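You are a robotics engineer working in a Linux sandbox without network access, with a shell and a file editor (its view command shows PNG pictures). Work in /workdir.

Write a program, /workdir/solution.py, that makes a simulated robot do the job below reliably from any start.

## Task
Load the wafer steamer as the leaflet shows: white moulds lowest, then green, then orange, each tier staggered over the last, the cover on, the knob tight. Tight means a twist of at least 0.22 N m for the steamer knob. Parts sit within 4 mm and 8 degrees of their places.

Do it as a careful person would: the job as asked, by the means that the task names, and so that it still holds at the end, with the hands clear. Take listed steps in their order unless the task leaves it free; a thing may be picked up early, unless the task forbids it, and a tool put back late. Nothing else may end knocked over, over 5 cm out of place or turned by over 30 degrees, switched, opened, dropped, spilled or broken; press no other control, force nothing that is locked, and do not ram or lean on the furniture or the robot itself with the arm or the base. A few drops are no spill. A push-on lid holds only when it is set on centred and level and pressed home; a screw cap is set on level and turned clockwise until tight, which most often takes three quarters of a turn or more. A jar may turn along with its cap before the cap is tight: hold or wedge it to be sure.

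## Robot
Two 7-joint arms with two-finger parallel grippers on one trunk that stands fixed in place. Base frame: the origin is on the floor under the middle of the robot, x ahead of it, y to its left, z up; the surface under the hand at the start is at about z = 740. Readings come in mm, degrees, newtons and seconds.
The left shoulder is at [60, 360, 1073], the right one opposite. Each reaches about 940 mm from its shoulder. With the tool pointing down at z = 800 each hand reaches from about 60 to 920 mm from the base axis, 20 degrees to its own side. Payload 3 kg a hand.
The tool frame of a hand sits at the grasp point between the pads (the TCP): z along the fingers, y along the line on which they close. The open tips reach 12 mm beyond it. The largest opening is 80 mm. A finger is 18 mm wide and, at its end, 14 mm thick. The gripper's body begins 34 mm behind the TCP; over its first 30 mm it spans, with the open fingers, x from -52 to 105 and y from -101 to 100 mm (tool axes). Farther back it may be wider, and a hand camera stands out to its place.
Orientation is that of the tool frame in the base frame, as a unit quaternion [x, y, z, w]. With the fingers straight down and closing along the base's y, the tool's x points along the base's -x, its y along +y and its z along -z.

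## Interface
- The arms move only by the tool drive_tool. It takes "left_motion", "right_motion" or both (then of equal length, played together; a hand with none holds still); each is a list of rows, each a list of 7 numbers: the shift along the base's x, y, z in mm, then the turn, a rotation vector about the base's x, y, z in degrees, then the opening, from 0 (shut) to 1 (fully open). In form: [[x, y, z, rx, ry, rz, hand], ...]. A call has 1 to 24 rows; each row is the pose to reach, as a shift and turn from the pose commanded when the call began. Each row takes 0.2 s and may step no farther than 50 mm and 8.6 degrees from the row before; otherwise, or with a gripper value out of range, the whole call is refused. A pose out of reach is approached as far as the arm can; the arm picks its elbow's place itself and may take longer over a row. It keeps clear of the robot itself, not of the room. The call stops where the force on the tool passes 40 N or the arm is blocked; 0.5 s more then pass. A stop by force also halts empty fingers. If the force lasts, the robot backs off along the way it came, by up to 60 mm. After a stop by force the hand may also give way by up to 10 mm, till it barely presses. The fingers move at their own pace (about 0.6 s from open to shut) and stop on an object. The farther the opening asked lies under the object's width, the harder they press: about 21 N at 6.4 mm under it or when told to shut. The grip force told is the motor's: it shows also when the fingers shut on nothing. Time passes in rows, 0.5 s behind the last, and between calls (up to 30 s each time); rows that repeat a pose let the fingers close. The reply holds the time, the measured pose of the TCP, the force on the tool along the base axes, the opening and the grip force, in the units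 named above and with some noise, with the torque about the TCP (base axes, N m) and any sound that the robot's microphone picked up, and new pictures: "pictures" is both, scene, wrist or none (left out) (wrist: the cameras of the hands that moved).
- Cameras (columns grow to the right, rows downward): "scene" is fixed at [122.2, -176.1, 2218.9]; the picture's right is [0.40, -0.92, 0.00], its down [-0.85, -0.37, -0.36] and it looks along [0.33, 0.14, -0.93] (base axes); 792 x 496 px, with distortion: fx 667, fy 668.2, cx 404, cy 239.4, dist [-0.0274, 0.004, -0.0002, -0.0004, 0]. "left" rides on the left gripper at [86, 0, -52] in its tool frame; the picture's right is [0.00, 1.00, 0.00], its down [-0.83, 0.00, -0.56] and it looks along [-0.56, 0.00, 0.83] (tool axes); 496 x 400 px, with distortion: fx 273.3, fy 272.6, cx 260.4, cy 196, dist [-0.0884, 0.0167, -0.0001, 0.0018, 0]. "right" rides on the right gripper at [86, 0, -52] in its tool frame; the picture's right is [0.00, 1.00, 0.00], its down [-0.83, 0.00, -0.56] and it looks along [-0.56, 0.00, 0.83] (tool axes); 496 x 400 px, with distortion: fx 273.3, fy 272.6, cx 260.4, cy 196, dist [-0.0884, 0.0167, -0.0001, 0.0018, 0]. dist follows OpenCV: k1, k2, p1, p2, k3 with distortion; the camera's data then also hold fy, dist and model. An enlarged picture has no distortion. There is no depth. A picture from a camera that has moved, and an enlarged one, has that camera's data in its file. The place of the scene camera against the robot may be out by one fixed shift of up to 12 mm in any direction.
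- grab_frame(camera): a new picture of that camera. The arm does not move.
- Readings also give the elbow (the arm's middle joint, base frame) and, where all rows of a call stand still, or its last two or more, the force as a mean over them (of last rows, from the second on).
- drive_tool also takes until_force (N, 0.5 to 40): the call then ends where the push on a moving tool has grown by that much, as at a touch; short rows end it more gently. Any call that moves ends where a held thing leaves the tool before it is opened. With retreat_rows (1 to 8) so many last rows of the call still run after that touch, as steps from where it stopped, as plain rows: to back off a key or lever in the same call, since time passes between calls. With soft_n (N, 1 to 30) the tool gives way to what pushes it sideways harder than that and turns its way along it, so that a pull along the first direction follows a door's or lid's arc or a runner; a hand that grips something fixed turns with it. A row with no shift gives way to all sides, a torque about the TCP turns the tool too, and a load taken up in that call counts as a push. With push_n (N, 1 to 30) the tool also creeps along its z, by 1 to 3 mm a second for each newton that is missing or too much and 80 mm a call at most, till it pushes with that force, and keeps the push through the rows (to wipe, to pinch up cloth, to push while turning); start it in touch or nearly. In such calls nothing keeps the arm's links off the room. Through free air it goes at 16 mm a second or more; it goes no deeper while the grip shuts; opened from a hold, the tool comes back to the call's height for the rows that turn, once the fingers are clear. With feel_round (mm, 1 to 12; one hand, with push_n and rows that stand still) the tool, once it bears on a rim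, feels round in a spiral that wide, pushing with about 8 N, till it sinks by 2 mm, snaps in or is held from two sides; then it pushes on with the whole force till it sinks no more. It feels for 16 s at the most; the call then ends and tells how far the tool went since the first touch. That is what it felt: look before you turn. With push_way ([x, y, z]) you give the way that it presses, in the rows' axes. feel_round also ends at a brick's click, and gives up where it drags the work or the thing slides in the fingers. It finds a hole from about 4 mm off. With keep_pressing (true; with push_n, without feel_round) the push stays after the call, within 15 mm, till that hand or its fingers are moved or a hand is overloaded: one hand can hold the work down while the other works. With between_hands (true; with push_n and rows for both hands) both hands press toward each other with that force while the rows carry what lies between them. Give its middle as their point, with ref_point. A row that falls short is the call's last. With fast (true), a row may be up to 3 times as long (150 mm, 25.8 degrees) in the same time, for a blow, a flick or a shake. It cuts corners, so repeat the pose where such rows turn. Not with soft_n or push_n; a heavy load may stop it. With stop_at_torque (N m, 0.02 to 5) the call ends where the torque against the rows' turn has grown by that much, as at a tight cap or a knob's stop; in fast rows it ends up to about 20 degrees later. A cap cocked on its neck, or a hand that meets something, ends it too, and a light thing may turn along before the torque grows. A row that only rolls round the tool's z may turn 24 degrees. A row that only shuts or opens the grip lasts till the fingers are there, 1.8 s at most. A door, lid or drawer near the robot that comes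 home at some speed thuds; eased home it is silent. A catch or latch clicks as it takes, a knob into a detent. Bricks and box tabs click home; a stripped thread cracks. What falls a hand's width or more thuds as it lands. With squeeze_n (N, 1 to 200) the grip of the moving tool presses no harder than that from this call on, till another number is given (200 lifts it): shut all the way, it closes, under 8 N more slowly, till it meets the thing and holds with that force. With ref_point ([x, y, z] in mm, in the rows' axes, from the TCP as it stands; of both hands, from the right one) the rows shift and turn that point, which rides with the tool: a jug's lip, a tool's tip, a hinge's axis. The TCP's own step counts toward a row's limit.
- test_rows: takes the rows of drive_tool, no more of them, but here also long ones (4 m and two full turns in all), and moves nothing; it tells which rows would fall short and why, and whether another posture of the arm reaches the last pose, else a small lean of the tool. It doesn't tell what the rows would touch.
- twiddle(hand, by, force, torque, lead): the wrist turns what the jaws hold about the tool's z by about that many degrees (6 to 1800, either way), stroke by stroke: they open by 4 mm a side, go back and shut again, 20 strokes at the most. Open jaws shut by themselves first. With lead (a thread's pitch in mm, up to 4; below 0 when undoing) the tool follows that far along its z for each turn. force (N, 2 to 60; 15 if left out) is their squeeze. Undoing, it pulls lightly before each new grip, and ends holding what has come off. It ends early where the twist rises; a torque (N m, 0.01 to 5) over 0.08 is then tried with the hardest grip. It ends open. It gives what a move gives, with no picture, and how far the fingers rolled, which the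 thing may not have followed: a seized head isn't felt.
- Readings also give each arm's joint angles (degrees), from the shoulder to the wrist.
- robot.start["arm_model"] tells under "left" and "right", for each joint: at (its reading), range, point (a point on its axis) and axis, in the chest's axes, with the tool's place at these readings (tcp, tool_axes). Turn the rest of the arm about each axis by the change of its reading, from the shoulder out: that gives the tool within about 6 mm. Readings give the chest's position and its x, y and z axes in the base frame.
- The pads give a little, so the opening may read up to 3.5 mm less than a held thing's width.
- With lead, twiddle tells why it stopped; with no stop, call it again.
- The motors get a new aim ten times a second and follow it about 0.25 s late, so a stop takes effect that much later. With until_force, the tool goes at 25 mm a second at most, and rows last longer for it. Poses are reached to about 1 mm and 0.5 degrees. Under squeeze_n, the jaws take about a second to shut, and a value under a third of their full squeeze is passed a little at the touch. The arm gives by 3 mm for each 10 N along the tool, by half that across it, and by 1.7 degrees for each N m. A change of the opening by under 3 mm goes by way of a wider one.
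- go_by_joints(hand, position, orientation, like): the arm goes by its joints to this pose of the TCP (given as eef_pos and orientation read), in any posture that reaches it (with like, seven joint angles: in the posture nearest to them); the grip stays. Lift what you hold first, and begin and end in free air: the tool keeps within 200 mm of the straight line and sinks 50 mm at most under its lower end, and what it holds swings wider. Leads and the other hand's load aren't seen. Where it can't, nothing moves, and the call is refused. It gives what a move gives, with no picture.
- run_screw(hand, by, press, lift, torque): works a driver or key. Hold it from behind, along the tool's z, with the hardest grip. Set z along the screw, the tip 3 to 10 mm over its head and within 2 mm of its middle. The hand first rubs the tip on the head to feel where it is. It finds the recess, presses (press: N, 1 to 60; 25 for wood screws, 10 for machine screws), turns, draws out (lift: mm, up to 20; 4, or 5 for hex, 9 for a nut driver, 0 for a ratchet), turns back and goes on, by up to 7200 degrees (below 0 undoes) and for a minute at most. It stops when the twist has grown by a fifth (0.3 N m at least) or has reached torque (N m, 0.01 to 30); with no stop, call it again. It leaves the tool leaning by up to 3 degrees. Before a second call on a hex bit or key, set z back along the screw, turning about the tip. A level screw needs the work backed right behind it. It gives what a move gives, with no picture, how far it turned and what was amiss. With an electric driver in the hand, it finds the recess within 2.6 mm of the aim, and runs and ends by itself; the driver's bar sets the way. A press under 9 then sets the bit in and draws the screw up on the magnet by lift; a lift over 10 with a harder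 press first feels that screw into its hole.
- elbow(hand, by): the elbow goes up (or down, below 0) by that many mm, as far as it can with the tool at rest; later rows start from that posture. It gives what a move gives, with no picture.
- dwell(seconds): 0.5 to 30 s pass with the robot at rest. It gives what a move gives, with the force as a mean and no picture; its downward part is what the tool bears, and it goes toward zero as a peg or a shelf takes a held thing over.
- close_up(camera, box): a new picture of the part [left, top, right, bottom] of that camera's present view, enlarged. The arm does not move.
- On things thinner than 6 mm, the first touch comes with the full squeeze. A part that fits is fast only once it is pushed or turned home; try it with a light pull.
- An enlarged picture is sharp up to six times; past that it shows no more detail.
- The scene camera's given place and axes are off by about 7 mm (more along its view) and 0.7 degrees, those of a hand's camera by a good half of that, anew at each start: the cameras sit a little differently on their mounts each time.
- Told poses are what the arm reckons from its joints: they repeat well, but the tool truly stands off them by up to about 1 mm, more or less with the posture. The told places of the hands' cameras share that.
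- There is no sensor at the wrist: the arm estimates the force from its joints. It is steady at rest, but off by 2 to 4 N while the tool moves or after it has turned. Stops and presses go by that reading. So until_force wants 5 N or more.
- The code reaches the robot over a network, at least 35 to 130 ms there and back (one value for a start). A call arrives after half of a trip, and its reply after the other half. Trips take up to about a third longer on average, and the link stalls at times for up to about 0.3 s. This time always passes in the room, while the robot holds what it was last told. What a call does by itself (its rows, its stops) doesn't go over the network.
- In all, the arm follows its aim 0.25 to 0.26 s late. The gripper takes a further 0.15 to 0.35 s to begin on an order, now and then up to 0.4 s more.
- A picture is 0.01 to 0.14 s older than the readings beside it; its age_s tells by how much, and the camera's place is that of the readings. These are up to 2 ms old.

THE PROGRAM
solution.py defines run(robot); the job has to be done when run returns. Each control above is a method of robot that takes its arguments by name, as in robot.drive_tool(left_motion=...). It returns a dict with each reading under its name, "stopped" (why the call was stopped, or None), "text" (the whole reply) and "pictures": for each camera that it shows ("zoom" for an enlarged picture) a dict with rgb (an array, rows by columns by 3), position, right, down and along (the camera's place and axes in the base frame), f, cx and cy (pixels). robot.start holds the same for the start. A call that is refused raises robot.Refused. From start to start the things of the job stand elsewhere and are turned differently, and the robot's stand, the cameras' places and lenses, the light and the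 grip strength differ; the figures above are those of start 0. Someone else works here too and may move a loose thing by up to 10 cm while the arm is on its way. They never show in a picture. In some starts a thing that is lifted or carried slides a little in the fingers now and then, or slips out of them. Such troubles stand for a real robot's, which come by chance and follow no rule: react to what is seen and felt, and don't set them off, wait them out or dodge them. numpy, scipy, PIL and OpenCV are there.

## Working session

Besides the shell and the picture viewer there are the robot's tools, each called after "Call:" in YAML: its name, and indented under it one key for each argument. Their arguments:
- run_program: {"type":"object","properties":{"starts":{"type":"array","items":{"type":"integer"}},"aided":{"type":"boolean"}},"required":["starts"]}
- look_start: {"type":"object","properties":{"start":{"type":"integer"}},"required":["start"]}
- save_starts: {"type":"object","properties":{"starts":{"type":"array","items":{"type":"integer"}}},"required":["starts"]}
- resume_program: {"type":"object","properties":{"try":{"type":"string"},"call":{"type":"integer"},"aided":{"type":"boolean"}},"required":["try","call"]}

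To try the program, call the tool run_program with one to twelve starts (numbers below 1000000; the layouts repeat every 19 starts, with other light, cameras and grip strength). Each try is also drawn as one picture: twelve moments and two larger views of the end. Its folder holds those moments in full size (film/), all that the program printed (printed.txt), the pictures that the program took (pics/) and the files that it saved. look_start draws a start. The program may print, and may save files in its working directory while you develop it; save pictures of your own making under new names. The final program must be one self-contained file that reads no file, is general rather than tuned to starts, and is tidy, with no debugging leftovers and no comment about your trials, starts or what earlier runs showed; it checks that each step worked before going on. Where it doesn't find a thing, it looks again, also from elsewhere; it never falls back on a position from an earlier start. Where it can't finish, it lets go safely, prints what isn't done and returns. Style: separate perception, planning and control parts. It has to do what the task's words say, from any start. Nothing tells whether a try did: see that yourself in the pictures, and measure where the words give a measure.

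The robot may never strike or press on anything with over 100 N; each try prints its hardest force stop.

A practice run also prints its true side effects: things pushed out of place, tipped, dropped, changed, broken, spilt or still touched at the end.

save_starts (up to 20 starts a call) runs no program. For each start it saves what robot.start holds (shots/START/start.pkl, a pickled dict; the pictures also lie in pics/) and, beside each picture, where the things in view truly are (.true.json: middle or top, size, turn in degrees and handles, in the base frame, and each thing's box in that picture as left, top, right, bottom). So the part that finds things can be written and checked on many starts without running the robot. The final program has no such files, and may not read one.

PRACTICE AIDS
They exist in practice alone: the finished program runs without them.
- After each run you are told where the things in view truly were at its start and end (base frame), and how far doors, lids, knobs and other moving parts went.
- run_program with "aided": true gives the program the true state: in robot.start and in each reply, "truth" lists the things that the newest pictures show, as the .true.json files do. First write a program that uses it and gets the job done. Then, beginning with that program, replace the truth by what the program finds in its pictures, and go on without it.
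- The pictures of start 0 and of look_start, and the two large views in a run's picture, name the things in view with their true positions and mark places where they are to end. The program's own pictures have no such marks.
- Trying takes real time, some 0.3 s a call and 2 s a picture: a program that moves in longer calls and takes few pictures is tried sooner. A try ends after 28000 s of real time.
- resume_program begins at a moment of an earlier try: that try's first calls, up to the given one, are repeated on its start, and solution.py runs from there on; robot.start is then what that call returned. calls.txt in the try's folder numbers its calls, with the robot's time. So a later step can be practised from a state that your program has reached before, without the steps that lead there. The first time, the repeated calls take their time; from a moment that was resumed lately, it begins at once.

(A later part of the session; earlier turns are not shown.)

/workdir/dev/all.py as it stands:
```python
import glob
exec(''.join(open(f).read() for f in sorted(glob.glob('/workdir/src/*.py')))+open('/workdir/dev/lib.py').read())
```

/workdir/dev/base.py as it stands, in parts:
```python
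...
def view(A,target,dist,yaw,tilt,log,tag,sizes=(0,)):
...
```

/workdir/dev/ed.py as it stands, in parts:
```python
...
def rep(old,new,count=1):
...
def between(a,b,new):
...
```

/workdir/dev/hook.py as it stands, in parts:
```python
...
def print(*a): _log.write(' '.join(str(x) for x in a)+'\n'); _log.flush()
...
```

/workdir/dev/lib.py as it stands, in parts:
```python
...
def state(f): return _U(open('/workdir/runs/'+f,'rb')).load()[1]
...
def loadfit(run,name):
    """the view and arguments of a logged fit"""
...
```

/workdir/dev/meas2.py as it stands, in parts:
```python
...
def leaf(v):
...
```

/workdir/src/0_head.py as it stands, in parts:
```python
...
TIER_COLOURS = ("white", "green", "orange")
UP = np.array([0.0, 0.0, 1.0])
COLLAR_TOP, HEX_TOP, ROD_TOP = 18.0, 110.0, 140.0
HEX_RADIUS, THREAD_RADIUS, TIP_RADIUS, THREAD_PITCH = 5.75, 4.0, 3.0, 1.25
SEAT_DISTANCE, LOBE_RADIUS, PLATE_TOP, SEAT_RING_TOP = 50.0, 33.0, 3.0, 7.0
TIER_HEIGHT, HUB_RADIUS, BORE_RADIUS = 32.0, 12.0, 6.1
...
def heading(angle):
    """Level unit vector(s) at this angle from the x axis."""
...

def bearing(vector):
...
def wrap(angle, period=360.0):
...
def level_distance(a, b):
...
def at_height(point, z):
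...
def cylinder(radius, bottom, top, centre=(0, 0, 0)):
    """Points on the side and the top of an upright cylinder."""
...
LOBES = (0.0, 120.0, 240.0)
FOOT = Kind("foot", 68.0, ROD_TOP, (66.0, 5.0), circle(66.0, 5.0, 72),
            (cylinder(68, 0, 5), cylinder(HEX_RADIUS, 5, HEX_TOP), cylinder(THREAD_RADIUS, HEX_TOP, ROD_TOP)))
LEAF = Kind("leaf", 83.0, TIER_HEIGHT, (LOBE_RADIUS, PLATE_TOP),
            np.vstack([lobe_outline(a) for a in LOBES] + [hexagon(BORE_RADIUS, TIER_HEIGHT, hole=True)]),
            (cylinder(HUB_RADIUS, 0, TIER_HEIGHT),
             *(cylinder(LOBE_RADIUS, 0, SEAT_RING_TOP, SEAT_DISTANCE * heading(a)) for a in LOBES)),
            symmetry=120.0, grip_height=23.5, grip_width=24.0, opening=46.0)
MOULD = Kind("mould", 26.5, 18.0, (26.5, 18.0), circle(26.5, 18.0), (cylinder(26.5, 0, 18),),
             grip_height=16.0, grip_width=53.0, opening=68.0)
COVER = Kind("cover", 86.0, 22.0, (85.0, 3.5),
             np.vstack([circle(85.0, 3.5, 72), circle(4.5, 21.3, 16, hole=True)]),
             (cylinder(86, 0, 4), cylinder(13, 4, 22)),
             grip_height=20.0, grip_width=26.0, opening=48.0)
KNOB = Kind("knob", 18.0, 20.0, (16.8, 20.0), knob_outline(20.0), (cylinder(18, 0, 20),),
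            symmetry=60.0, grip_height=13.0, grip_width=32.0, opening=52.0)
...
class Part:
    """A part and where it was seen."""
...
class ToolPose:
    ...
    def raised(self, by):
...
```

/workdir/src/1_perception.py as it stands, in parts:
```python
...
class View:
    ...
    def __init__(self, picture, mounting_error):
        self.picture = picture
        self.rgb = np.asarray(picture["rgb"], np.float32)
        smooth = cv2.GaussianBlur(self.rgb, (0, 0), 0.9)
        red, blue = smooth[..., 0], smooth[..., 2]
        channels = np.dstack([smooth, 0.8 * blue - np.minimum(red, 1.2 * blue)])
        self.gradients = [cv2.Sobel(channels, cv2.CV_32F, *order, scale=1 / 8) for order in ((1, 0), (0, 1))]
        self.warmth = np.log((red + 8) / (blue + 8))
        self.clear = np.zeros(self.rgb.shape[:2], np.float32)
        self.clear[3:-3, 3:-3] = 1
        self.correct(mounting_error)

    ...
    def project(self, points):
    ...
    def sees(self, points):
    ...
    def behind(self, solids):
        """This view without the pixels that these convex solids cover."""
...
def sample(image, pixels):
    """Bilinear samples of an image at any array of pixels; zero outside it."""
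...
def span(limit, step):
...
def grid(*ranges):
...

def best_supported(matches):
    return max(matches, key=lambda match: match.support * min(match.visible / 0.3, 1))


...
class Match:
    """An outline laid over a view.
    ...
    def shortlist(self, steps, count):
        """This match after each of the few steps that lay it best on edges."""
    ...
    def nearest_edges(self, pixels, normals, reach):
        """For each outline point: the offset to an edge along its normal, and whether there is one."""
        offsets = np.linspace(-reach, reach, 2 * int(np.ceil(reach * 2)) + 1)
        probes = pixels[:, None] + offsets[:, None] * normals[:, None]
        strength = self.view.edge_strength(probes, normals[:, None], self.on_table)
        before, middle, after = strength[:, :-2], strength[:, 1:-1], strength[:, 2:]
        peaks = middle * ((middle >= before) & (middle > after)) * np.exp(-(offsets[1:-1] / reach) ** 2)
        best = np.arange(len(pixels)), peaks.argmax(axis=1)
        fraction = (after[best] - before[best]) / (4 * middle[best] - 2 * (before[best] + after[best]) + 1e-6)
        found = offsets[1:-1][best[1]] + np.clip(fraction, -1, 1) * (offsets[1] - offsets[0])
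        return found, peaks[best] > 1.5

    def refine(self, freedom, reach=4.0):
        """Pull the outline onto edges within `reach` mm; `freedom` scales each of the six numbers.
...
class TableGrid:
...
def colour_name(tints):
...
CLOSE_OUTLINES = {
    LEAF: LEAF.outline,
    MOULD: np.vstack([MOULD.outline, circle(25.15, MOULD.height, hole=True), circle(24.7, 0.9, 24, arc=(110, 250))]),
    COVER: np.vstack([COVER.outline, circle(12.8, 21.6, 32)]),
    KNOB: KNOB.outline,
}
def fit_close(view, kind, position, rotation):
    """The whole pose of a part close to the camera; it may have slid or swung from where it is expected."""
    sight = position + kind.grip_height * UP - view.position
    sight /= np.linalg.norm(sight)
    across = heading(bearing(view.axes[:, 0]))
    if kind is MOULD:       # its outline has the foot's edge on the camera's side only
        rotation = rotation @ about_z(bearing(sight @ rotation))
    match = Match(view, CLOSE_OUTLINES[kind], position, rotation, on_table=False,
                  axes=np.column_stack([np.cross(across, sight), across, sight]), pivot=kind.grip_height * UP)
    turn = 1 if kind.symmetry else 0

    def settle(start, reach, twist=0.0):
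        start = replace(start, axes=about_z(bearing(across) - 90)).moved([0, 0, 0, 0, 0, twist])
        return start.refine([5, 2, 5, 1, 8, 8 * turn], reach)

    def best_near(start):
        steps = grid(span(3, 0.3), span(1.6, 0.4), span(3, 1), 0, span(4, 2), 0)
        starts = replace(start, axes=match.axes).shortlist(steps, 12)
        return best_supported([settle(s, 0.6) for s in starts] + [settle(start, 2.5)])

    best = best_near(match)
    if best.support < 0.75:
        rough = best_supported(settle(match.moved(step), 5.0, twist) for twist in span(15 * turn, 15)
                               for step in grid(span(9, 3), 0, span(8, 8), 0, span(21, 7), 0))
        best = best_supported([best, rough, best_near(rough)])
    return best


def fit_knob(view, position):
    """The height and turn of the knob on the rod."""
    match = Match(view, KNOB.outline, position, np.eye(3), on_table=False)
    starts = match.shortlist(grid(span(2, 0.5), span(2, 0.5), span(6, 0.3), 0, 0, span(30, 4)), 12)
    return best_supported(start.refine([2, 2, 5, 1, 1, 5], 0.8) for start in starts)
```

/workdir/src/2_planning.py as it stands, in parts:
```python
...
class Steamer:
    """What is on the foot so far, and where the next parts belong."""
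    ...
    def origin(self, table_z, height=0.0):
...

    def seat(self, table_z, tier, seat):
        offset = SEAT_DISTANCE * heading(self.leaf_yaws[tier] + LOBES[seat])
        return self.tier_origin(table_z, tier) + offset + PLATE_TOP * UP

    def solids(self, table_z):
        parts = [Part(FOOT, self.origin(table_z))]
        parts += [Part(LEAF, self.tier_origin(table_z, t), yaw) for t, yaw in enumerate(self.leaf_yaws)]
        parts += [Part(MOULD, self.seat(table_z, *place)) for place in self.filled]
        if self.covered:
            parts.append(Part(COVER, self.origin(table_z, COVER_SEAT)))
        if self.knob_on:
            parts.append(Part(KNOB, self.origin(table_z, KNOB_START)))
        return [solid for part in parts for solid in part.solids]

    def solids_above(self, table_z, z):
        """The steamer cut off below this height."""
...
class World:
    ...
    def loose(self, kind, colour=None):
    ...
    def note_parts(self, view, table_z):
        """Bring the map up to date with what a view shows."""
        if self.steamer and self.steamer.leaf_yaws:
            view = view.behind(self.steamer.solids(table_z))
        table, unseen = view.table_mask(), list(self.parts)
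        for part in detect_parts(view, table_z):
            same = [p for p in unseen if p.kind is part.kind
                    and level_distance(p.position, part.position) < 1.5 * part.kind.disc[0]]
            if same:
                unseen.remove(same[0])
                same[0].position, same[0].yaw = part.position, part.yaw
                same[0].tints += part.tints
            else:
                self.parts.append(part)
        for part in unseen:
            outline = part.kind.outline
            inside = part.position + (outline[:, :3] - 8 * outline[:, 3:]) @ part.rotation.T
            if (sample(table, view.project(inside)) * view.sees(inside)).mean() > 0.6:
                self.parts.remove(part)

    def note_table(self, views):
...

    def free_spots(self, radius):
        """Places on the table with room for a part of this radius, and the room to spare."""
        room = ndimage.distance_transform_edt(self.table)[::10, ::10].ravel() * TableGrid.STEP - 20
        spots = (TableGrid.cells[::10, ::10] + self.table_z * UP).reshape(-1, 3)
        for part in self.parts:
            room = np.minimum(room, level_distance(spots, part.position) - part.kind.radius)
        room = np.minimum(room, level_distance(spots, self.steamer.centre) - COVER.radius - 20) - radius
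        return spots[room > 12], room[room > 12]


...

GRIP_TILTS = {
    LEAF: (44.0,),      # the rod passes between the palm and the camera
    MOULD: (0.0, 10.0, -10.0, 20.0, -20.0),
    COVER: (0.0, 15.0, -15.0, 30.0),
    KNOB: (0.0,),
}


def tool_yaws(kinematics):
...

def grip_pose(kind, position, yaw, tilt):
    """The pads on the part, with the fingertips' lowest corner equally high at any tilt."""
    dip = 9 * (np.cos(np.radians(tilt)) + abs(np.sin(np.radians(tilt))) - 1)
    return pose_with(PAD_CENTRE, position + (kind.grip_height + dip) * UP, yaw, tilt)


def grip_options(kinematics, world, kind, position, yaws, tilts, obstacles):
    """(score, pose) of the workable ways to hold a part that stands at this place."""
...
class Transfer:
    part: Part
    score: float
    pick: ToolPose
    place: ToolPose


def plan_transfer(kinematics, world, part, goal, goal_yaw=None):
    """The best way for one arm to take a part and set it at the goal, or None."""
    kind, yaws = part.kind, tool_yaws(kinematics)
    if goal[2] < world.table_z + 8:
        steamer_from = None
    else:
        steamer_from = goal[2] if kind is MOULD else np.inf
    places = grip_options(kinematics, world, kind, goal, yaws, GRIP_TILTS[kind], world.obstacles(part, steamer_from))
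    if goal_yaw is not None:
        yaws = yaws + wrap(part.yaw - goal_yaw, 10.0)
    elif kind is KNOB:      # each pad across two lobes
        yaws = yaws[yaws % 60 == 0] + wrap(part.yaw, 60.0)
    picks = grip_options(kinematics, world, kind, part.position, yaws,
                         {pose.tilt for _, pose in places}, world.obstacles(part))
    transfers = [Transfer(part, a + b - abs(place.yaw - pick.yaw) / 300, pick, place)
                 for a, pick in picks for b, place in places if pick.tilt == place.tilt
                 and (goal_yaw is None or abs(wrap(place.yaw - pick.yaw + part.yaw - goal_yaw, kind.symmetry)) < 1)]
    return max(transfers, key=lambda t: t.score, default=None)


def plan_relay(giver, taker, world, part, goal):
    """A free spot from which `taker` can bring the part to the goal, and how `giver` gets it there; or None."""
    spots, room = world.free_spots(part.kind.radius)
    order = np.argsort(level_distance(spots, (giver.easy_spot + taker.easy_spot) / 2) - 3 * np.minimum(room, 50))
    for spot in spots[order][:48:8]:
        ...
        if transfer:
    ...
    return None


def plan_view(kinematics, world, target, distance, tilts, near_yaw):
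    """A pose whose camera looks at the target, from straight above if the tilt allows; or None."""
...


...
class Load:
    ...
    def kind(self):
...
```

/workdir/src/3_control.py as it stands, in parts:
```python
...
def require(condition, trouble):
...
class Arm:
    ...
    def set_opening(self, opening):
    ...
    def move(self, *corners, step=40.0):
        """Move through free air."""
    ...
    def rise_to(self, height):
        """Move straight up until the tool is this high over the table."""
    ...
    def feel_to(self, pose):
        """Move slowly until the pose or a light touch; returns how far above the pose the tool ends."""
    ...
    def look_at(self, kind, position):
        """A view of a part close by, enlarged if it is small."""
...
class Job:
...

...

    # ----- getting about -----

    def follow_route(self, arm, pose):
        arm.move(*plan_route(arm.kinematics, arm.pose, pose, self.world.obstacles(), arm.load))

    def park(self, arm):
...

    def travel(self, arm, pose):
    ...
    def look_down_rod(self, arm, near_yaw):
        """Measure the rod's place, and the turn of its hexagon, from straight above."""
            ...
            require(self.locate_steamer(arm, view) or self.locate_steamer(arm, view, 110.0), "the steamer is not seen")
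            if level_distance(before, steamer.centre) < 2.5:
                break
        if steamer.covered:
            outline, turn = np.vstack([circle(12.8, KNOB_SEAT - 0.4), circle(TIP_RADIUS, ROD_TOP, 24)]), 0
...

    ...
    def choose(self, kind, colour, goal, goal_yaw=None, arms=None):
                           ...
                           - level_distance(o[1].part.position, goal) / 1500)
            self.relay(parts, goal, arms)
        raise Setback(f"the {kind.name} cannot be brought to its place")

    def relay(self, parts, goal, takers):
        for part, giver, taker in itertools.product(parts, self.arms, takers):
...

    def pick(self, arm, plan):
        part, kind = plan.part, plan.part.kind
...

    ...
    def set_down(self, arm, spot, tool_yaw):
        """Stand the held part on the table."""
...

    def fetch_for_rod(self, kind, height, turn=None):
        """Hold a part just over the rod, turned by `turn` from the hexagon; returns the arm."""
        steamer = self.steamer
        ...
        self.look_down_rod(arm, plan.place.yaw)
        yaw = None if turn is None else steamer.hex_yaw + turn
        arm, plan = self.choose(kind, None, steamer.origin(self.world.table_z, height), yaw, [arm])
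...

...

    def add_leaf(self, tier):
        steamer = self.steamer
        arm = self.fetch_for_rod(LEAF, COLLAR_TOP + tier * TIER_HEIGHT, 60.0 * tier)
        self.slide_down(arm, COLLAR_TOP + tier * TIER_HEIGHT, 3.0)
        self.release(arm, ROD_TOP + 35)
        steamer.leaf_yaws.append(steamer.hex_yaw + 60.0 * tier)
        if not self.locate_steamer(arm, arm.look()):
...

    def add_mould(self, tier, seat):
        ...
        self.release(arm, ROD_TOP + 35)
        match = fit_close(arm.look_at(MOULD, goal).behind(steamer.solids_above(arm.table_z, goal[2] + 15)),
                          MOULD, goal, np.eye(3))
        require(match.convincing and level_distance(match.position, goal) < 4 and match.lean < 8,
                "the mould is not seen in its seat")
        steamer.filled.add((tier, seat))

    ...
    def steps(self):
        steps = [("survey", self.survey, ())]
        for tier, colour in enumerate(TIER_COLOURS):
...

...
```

```bash
cd /workdir && python3 - <<'E'
import sys; sys.path.insert(0,'dev')
from ed import *
rep('''cylinder(THREAD_RADIUS, HEX_TOP, ROD_TOP)))''','''cylinder(THREAD_RADIUS, HEX_TOP, ROD_TOP)),
            grip_height=50.0, grip_width=10.0, opening=40.0)''')
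# noise-relative edge threshold
rep('''        self.warmth =''','''        self.faintest_edge = np.clip(2.5 * np.median(np.hypot(*self.gradients)[..., :3]), 0.7, 1.5)
        self.warmth =''')
rep("peaks[best] > 1.5","peaks[best] > self.view.faintest_edge")
rep('''def best_supported(matches):
    return max(matches, key=lambda match: match.support * min(match.visible / 0.3, 1))
''','''def best_supported(matches, expected=None):
    """The match that lies best on edges; one near the expected match wins if it is nearly as good."""
    def merit(match):
        surprise = 0.0 if expected is None else (np.linalg.norm(match.position - expected.position)
                                                 + 30 * np.linalg.norm((match.rotation - expected.rotation) @ UP))
        return match.support * min(match.visible / 0.3, 1) - min(0.02 * surprise, 0.12)

    return max(matches, key=merit)
''')
rep("[settle(start, 2.5)])","[settle(start, 2.5)], match)")
rep("best_supported([best, rough, best_near(rough)])","best_supported([best, rough, best_near(rough)], match)")
rep('''def fit_knob(''','''def fit_seated_mould(view, seat):
    """A mould that stands level in this seat."""
    match = Match(view, CLOSE_OUTLINES[MOULD][:96], seat, np.eye(3), on_table=False)
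    starts = match.shortlist(grid(span(3, 0.3), span(3, 0.3), 0, 0, 0, 0), 8)
    return best_supported(start.refine([2, 2, 0.3, 0.3, 0.3, 0], 0.6) for start in starts)


def fit_knob(''')
rep('''        match = fit_close(arm.look_at(MOULD, goal).behind(steamer.solids_above(arm.table_z, goal[2] + 15)),
                          MOULD, goal, np.eye(3))
        require(match.convincing and level_distance(match.position, goal) < 4 and match.lean < 8,
                "the mould is not seen in its seat")
''','''        view = arm.look_at(MOULD, goal).behind(steamer.solids_above(arm.table_z, goal[2] + 15))
        match = fit_seated_mould(view, goal)
        require(match.convincing and level_distance(match.position, goal) < 4, "the mould is not seen in its seat")
''')
rep('''            if level_distance(before, steamer.centre) < 2.5:
                break
''','''            if level_distance(before, steamer.centre) < 6:
                arm.move(replace(pose, position=pose.position + at_height(steamer.centre - view.position, 0)))
                break
''')
# site planning
rep('''    def solids(self, table_z):
        parts = [Part(FOOT''','''    def built_up(self, tiers, centre):
        """The steamer as it will be at this place with so many tiers; one more stands for the cover."""
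        steamer = Steamer(centre)
        steamer.leaf_yaws = [self.leaf_yaw(tier) for tier in range(min(tiers, len(TIER_COLOURS)))]
        steamer.filled = set(itertools.product(range(len(steamer.leaf_yaws)), range(len(LOBES))))
        steamer.covered = tiers > len(TIER_COLOURS)
        return steamer

    def solids(self, table_z):
        parts = [Part(FOOT''')
rep('''    def seat(self, table_z, tier, seat):''','''    def leaf_yaw(self, tier):
        return self.hex_yaw + 60.0 * tier

    def seat(self, table_z, tier, seat):''')
rep('''    def free_spots(self, radius):''','''    def with_steamer(self, steamer):
        world = copy.copy(self)
        world.steamer = steamer
        return world

    def free_spots(self, radius):''')
rep("- COVER.radius - 20) - radius","- COVER.radius - 45) - radius")
rep('''GRIP_TILTS = {
    LEAF: (44.0,),      # the rod passes between the palm and the camera
''','''GRIP_TILTS = {
    FOOT: (44.0,),      # the rod passes between the palm and the camera
    LEAF: (44.0,),
''')
rep('''    KNOB: (0.0,),
}
''','''    KNOB: (0.0,),
}
TABLE_TILTS = (0.0, 15.0, -15.0, -24.0, 30.0, 44.0)
''')
rep('''    if goal[2] < world.table_z + 8:
        steamer_from = None
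    else:
        steamer_from = goal[2] if kind is MOULD else np.inf
    places = grip_options(kinematics, world, kind, goal, yaws, GRIP_TILTS[kind], world.obstacles(part, steamer_from))
''','''    if goal[2] < world.table_z + 8:
        tilts, steamer_from = TABLE_TILTS, None
    else:
        tilts, steamer_from = GRIP_TILTS[kind], goal[2] if kind is MOULD else np.inf
    places = grip_options(kinematics, world, kind, goal, yaws, tilts, world.obstacles(part, steamer_from))
''')
between('def plan_relay(','def plan_view(','''def spare_spots(world, radius, near):
    """A few roomy places on the table, near a point."""
    spots, room = world.free_spots(radius)
    return spots[np.argsort(level_distance(spots, near) - 3 * np.minimum(room, 50))][:48:8]


def plan_relay(giver, taker, world, part, goal):
    """How `giver` brings the part to a spot from which `taker` can bring it to the goal, or None."""
    for spot in spare_spots(world, part.kind.radius, (giver.easy_spot + taker.easy_spot) / 2):
        if plan_transfer(taker, world, replace(part, position=spot), goal):
            if transfer := plan_transfer(giver, world, part, spot):
                return transfer
    return None


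def plan_site(arms, world):
    """The place nearest to the foot's own at which every seat is within reach."""
    foot = world.steamer.centre
    arms = sorted(arms, key=lambda kinematics: level_distance(kinematics.shoulder, foot))

    def can_fill(site, tier, seat):
        steamer = world.steamer.built_up(tier + 1, site)
        steamer.filled.remove((tier, seat))
        goal = steamer.seat(world.table_z, tier, seat)
        obstacles = np.vstack(steamer.solids_above(world.table_z, goal[2]) + [world.backdrop])
        return any(len(grip_options(kinematics, world, MOULD, goal, tool_yaws(kinematics), GRIP_TILTS[MOULD],
                                    obstacles)) > 2 for kinematics in arms)

    for shift in (0, 30, 47, 80, 120, 170):
        site = foot + shift * heading(bearing(arms[0].shoulder - foot))
        if all(can_fill(site, *place) for place in itertools.product(range(2), range(len(LOBES)))):
            return site
    return foot


def parts_in_the_way(arms, world, site):
    """Loose parts that a steamer at this site would hem in before their turn."""
    hemmed = []
    for part in world.parts:
        if part.kind is FOOT or level_distance(part.position, site) > 200:
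            continue
        tiers = {LEAF: 2, COVER: 3, KNOB: 4}.get(part.kind) or TIER_COLOURS.index(colour_name(part.tints)) + 1
        obstacles = np.vstack(world.steamer.built_up(tiers, site).solids(world.table_z) + [world.backdrop])
        ways = sum(len(grip_options(kinematics, world, part.kind, part.position, pick_yaws(kinematics, part),
                                    GRIP_TILTS[part.kind], obstacles)) for kinematics in arms)
        if ways < 2 or level_distance(part.position, site) < LEAF.radius + part.kind.radius + 6:
            hemmed.append(part)
    return hemmed


''')
rep('''def grip_pose(''','''def pick_yaws(kinematics, part, goal_yaw=None):
    yaws = tool_yaws(kinematics)
    if goal_yaw is not None:
        return yaws + wrap(part.yaw - goal_yaw, 10.0)
    if part.kind in (KNOB, FOOT):       # each pad across two of the six lobes or corners
        return yaws[yaws % 60 == 0] + wrap(part.yaw, 60.0)
    return yaws


def grip_pose(''')
between('''    if goal_yaw is not None:
        yaws = yaws + wrap''','''                         {pose.tilt for''','''    picks = grip_options(kinematics, world, kind, part.position, pick_yaws(kinematics, part, goal_yaw),
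''')
rep('''    part: Part
    score: float
''','''    part: Part
    goal: np.ndarray
    score: float
''')
rep("Transfer(part, a + b","Transfer(part, goal, a + b")
between('    def relay(self','    def pick(self','''    def move_on_table(self, options):
        """Carry out the first of these (arm, transfer or None) that there is."""
        arm, plan = next((option for option in options if option[1]), (None, None))
        require(plan, "a part or its place is out of reach")
        self.pick(arm, plan)
        self.set_down(arm, plan.goal, plan.place.yaw)

''')
rep('''            self.relay(parts, goal, arms)
''','''            self.move_on_table((giver, plan_relay(giver.kinematics, taker.kinematics, self.world, part, goal))
                               for part, giver, taker in itertools.product(parts, self.arms, arms))
''')
rep('''    def fetch_for_rod(self, kind, height, turn=None):
        """Hold a part just over the rod, turned by `turn` from the hexagon; returns the arm."""''','''    def fetch_for_rod(self, kind, height, tier=None):
        """Hold a part just over the rod, a leaf turned as its tier needs; returns the arm."""''')
rep("yaw = None if turn is None else steamer.hex_yaw + turn","yaw = steamer.leaf_yaw(tier) if kind is LEAF else None")
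rep("COLLAR_TOP + tier * TIER_HEIGHT, 60.0 * tier)","COLLAR_TOP + tier * TIER_HEIGHT, tier)")
rep("append(steamer.hex_yaw + 60.0 * tier)","append(steamer.leaf_yaw(tier))")
rep('''    def add_leaf(self, tier):''','''    def make_room(self):
        """Move aside what the steamer would hem in, and draw the foot nearer if it is too far to load."""
        world, kinematics = self.world, [arm.kinematics for arm in self.arms]
        nearest = self.by_nearness(self.steamer.centre)[0]
        self.look_down_rod(nearest, -100 * nearest.outward)
        site = plan_site(kinematics, world)
        for part in parts_in_the_way(kinematics, world, site):
            near = (part.position + nearest.kinematics.easy_spot) / 2
            self.move_on_table((arm, plan_transfer(arm.kinematics, world, part, spot))
                               for spot in spare_spots(world.with_steamer(Steamer(site)), part.kind.radius, near)
                               for arm in self.by_nearness(part.position))
        if level_distance(site, self.steamer.centre) > 1:
            self.slide_foot(nearest, site)

    def slide_foot(self, arm, site):
        foot = Part(FOOT, self.steamer.origin(arm.table_z), self.steamer.hex_yaw)
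        options = grip_options(arm.kinematics, self.world, FOOT, foot.position, pick_yaws(arm.kinematics, foot),
                               GRIP_TILTS[FOOT], self.world.obstacles(steamer_from=np.inf))
        require(options, "the foot is out of reach")
        pose = max(options, key=lambda option: option[0])[1]
        self.travel(arm, pose.raised(ROD_TOP + 35 - FOOT.grip_height))
        arm.opening = FOOT.opening
        require(arm.feel_to(pose) < 3, "the fingers met something beside the rod")
        arm.set_opening(0.0)
        arm.move(replace(pose, position=pose.position + at_height(site - foot.position, 0)), step=5)
        self.steamer.centre = site
        arm.set_opening(FOOT.opening)
        arm.rise_to(ROD_TOP + 35)
        self.look_down_rod(arm, pose.yaw)

    def add_leaf(self, tier):''')
rep('''    # ----- getting about -----
''','''    # ----- getting about -----

    def by_nearness(self, point):
        return sorted(self.arms, key=lambda arm: level_distance(arm.kinematics.shoulder, point))
''')
rep('''steps = [("survey", self.survey, ())]''','''steps = [("survey", self.survey, ()), ("making room", self.make_room, ())]''')
# lobes are not moulds
rep('''            else:
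                self.parts.append(part)
''','''            else:
                self.parts.append(part)
        lobes = [leaf.position + SEAT_DISTANCE * heading(leaf.yaw + a) for leaf in self.loose(LEAF) for a in LOBES]
        for mould in self.loose(MOULD, "white"):        # a lobe seen alone looks like one
            if any(level_distance(mould.position, lobe) < 25 for lobe in lobes):
                self.parts.remove(mould)
''')
rep("if (sample(table, view.project(inside)) * view.sees(inside)).mean() > 0.6:","if part in self.parts and (sample(table, view.project(inside)) * view.sees(inside)).mean() > 0.6:")
E
cat > /tmp/a.py <<'E'
exec(open('/workdir/dev/all.py').read())
for s in (1,2,3,4):
    job=state(f'018_start{s}/state2.pkl'); w=job.world; K=[a.kinematics for a in job.arms]
    t=time.time(); site=plan_site(K,w); print(s,site-w.steamer.centre,[(p.kind.name,p.position) for p in parts_in_the_way(K,w,site)],time.time()-t)
for r,n in (('018_start1','030'),('018_start4','030'),('018_start2','037'),('018_start2','032')):
    v,a=loadfit(r,n+'_close'); m=fit_seated_mould(v,a[1]); print(v.faintest_edge,m.support,m.position-a[1],m.lean)
for n in '029 031 034 036 042 044 047 049 052 054'.split():
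    v,a=loadfit('018_start2',n+'_close'); m=fit_close(v,*a); print(n,round(v.faintest_edge,2),round(m.support,2),(m.position-v.position)@v.axes)
E
python3 /tmp/a.py; python3 dev/t_detect.py 2>&1 | tail -8
```

```text
1 [0. 0. 0.] [('knob', array([729.47, -94.07, 738.9 ]))] 1.3032009601593018
2 [0. 0. 0.] [('knob', array([459.94, 199.41, 738.88]))] 1.9025473594665527
3 [-45.02  13.51   0.  ] [('knob', array([683.48, 147.18, 738.83]))] 0.999826192855835
4 [0. 0. 0.] [] 1.6925551891326904
1.1712337 0.78125 [ 0.73 -0.05  0.08] 0.17526283283105154
1.5 0.75 [ 0.86 -0.69  0.33] 0.23702333963188893
1.5 0.5104166666666666 [-0.72 -1.23  0.04] 0.0401002001544894
1.1188192 0.8854166666666666 [ 0.11 -0.5   0.45] 0.30674622303660076
029 0.89 0.86 [ -1.58  33.62 107.6 ]
031 1.13 0.92 [ -1.58  33.63 107.66]
034 1.5 0.67 [ -2.55  33.57 117.  ]
036 1.5 0.77 [ -2.58  33.66 117.23]
042 1.5 0.68 [ -2.7   34.37 117.4 ]
044 1.5 0.77 [ -2.68  34.38 117.44]
047 1.5 0.68 [ -2.55  34.28 116.98]
049 1.5 0.8 [ -2.52  34.37 117.11]
052 1.5 0.71 [ -2.58  33.89 117.09]
054 1.5 0.75 [ -2.53  33.1  114.91]
3 right COLOUR green sago mould [[-0.08 -0.3   0.02]]
3 right COLOUR green sago mould [[-0.03 -0.2   0.02]]
8 right MISS green sago mould [856.0, -413.0, 749.0] 1.0 623
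27 right MISS green sago mould [856.0, -413.0, 749.0] 1.0 641
382 0.6720606088638306
green sago mould [-0.4  -0.72  1.  ] [-0.51 -0.84  1.  ] [-0.3  -0.58  1.  ]
white sago mould [ 0.03 -0.05  1.  ] [-0.04 -0.15  1.  ] [0.09 0.01 1.  ]
orange sago mould [ 0.55 -0.86  1.  ] [ 0.44 -1.05  1.  ] [ 0.65 -0.54  1.  ]
```

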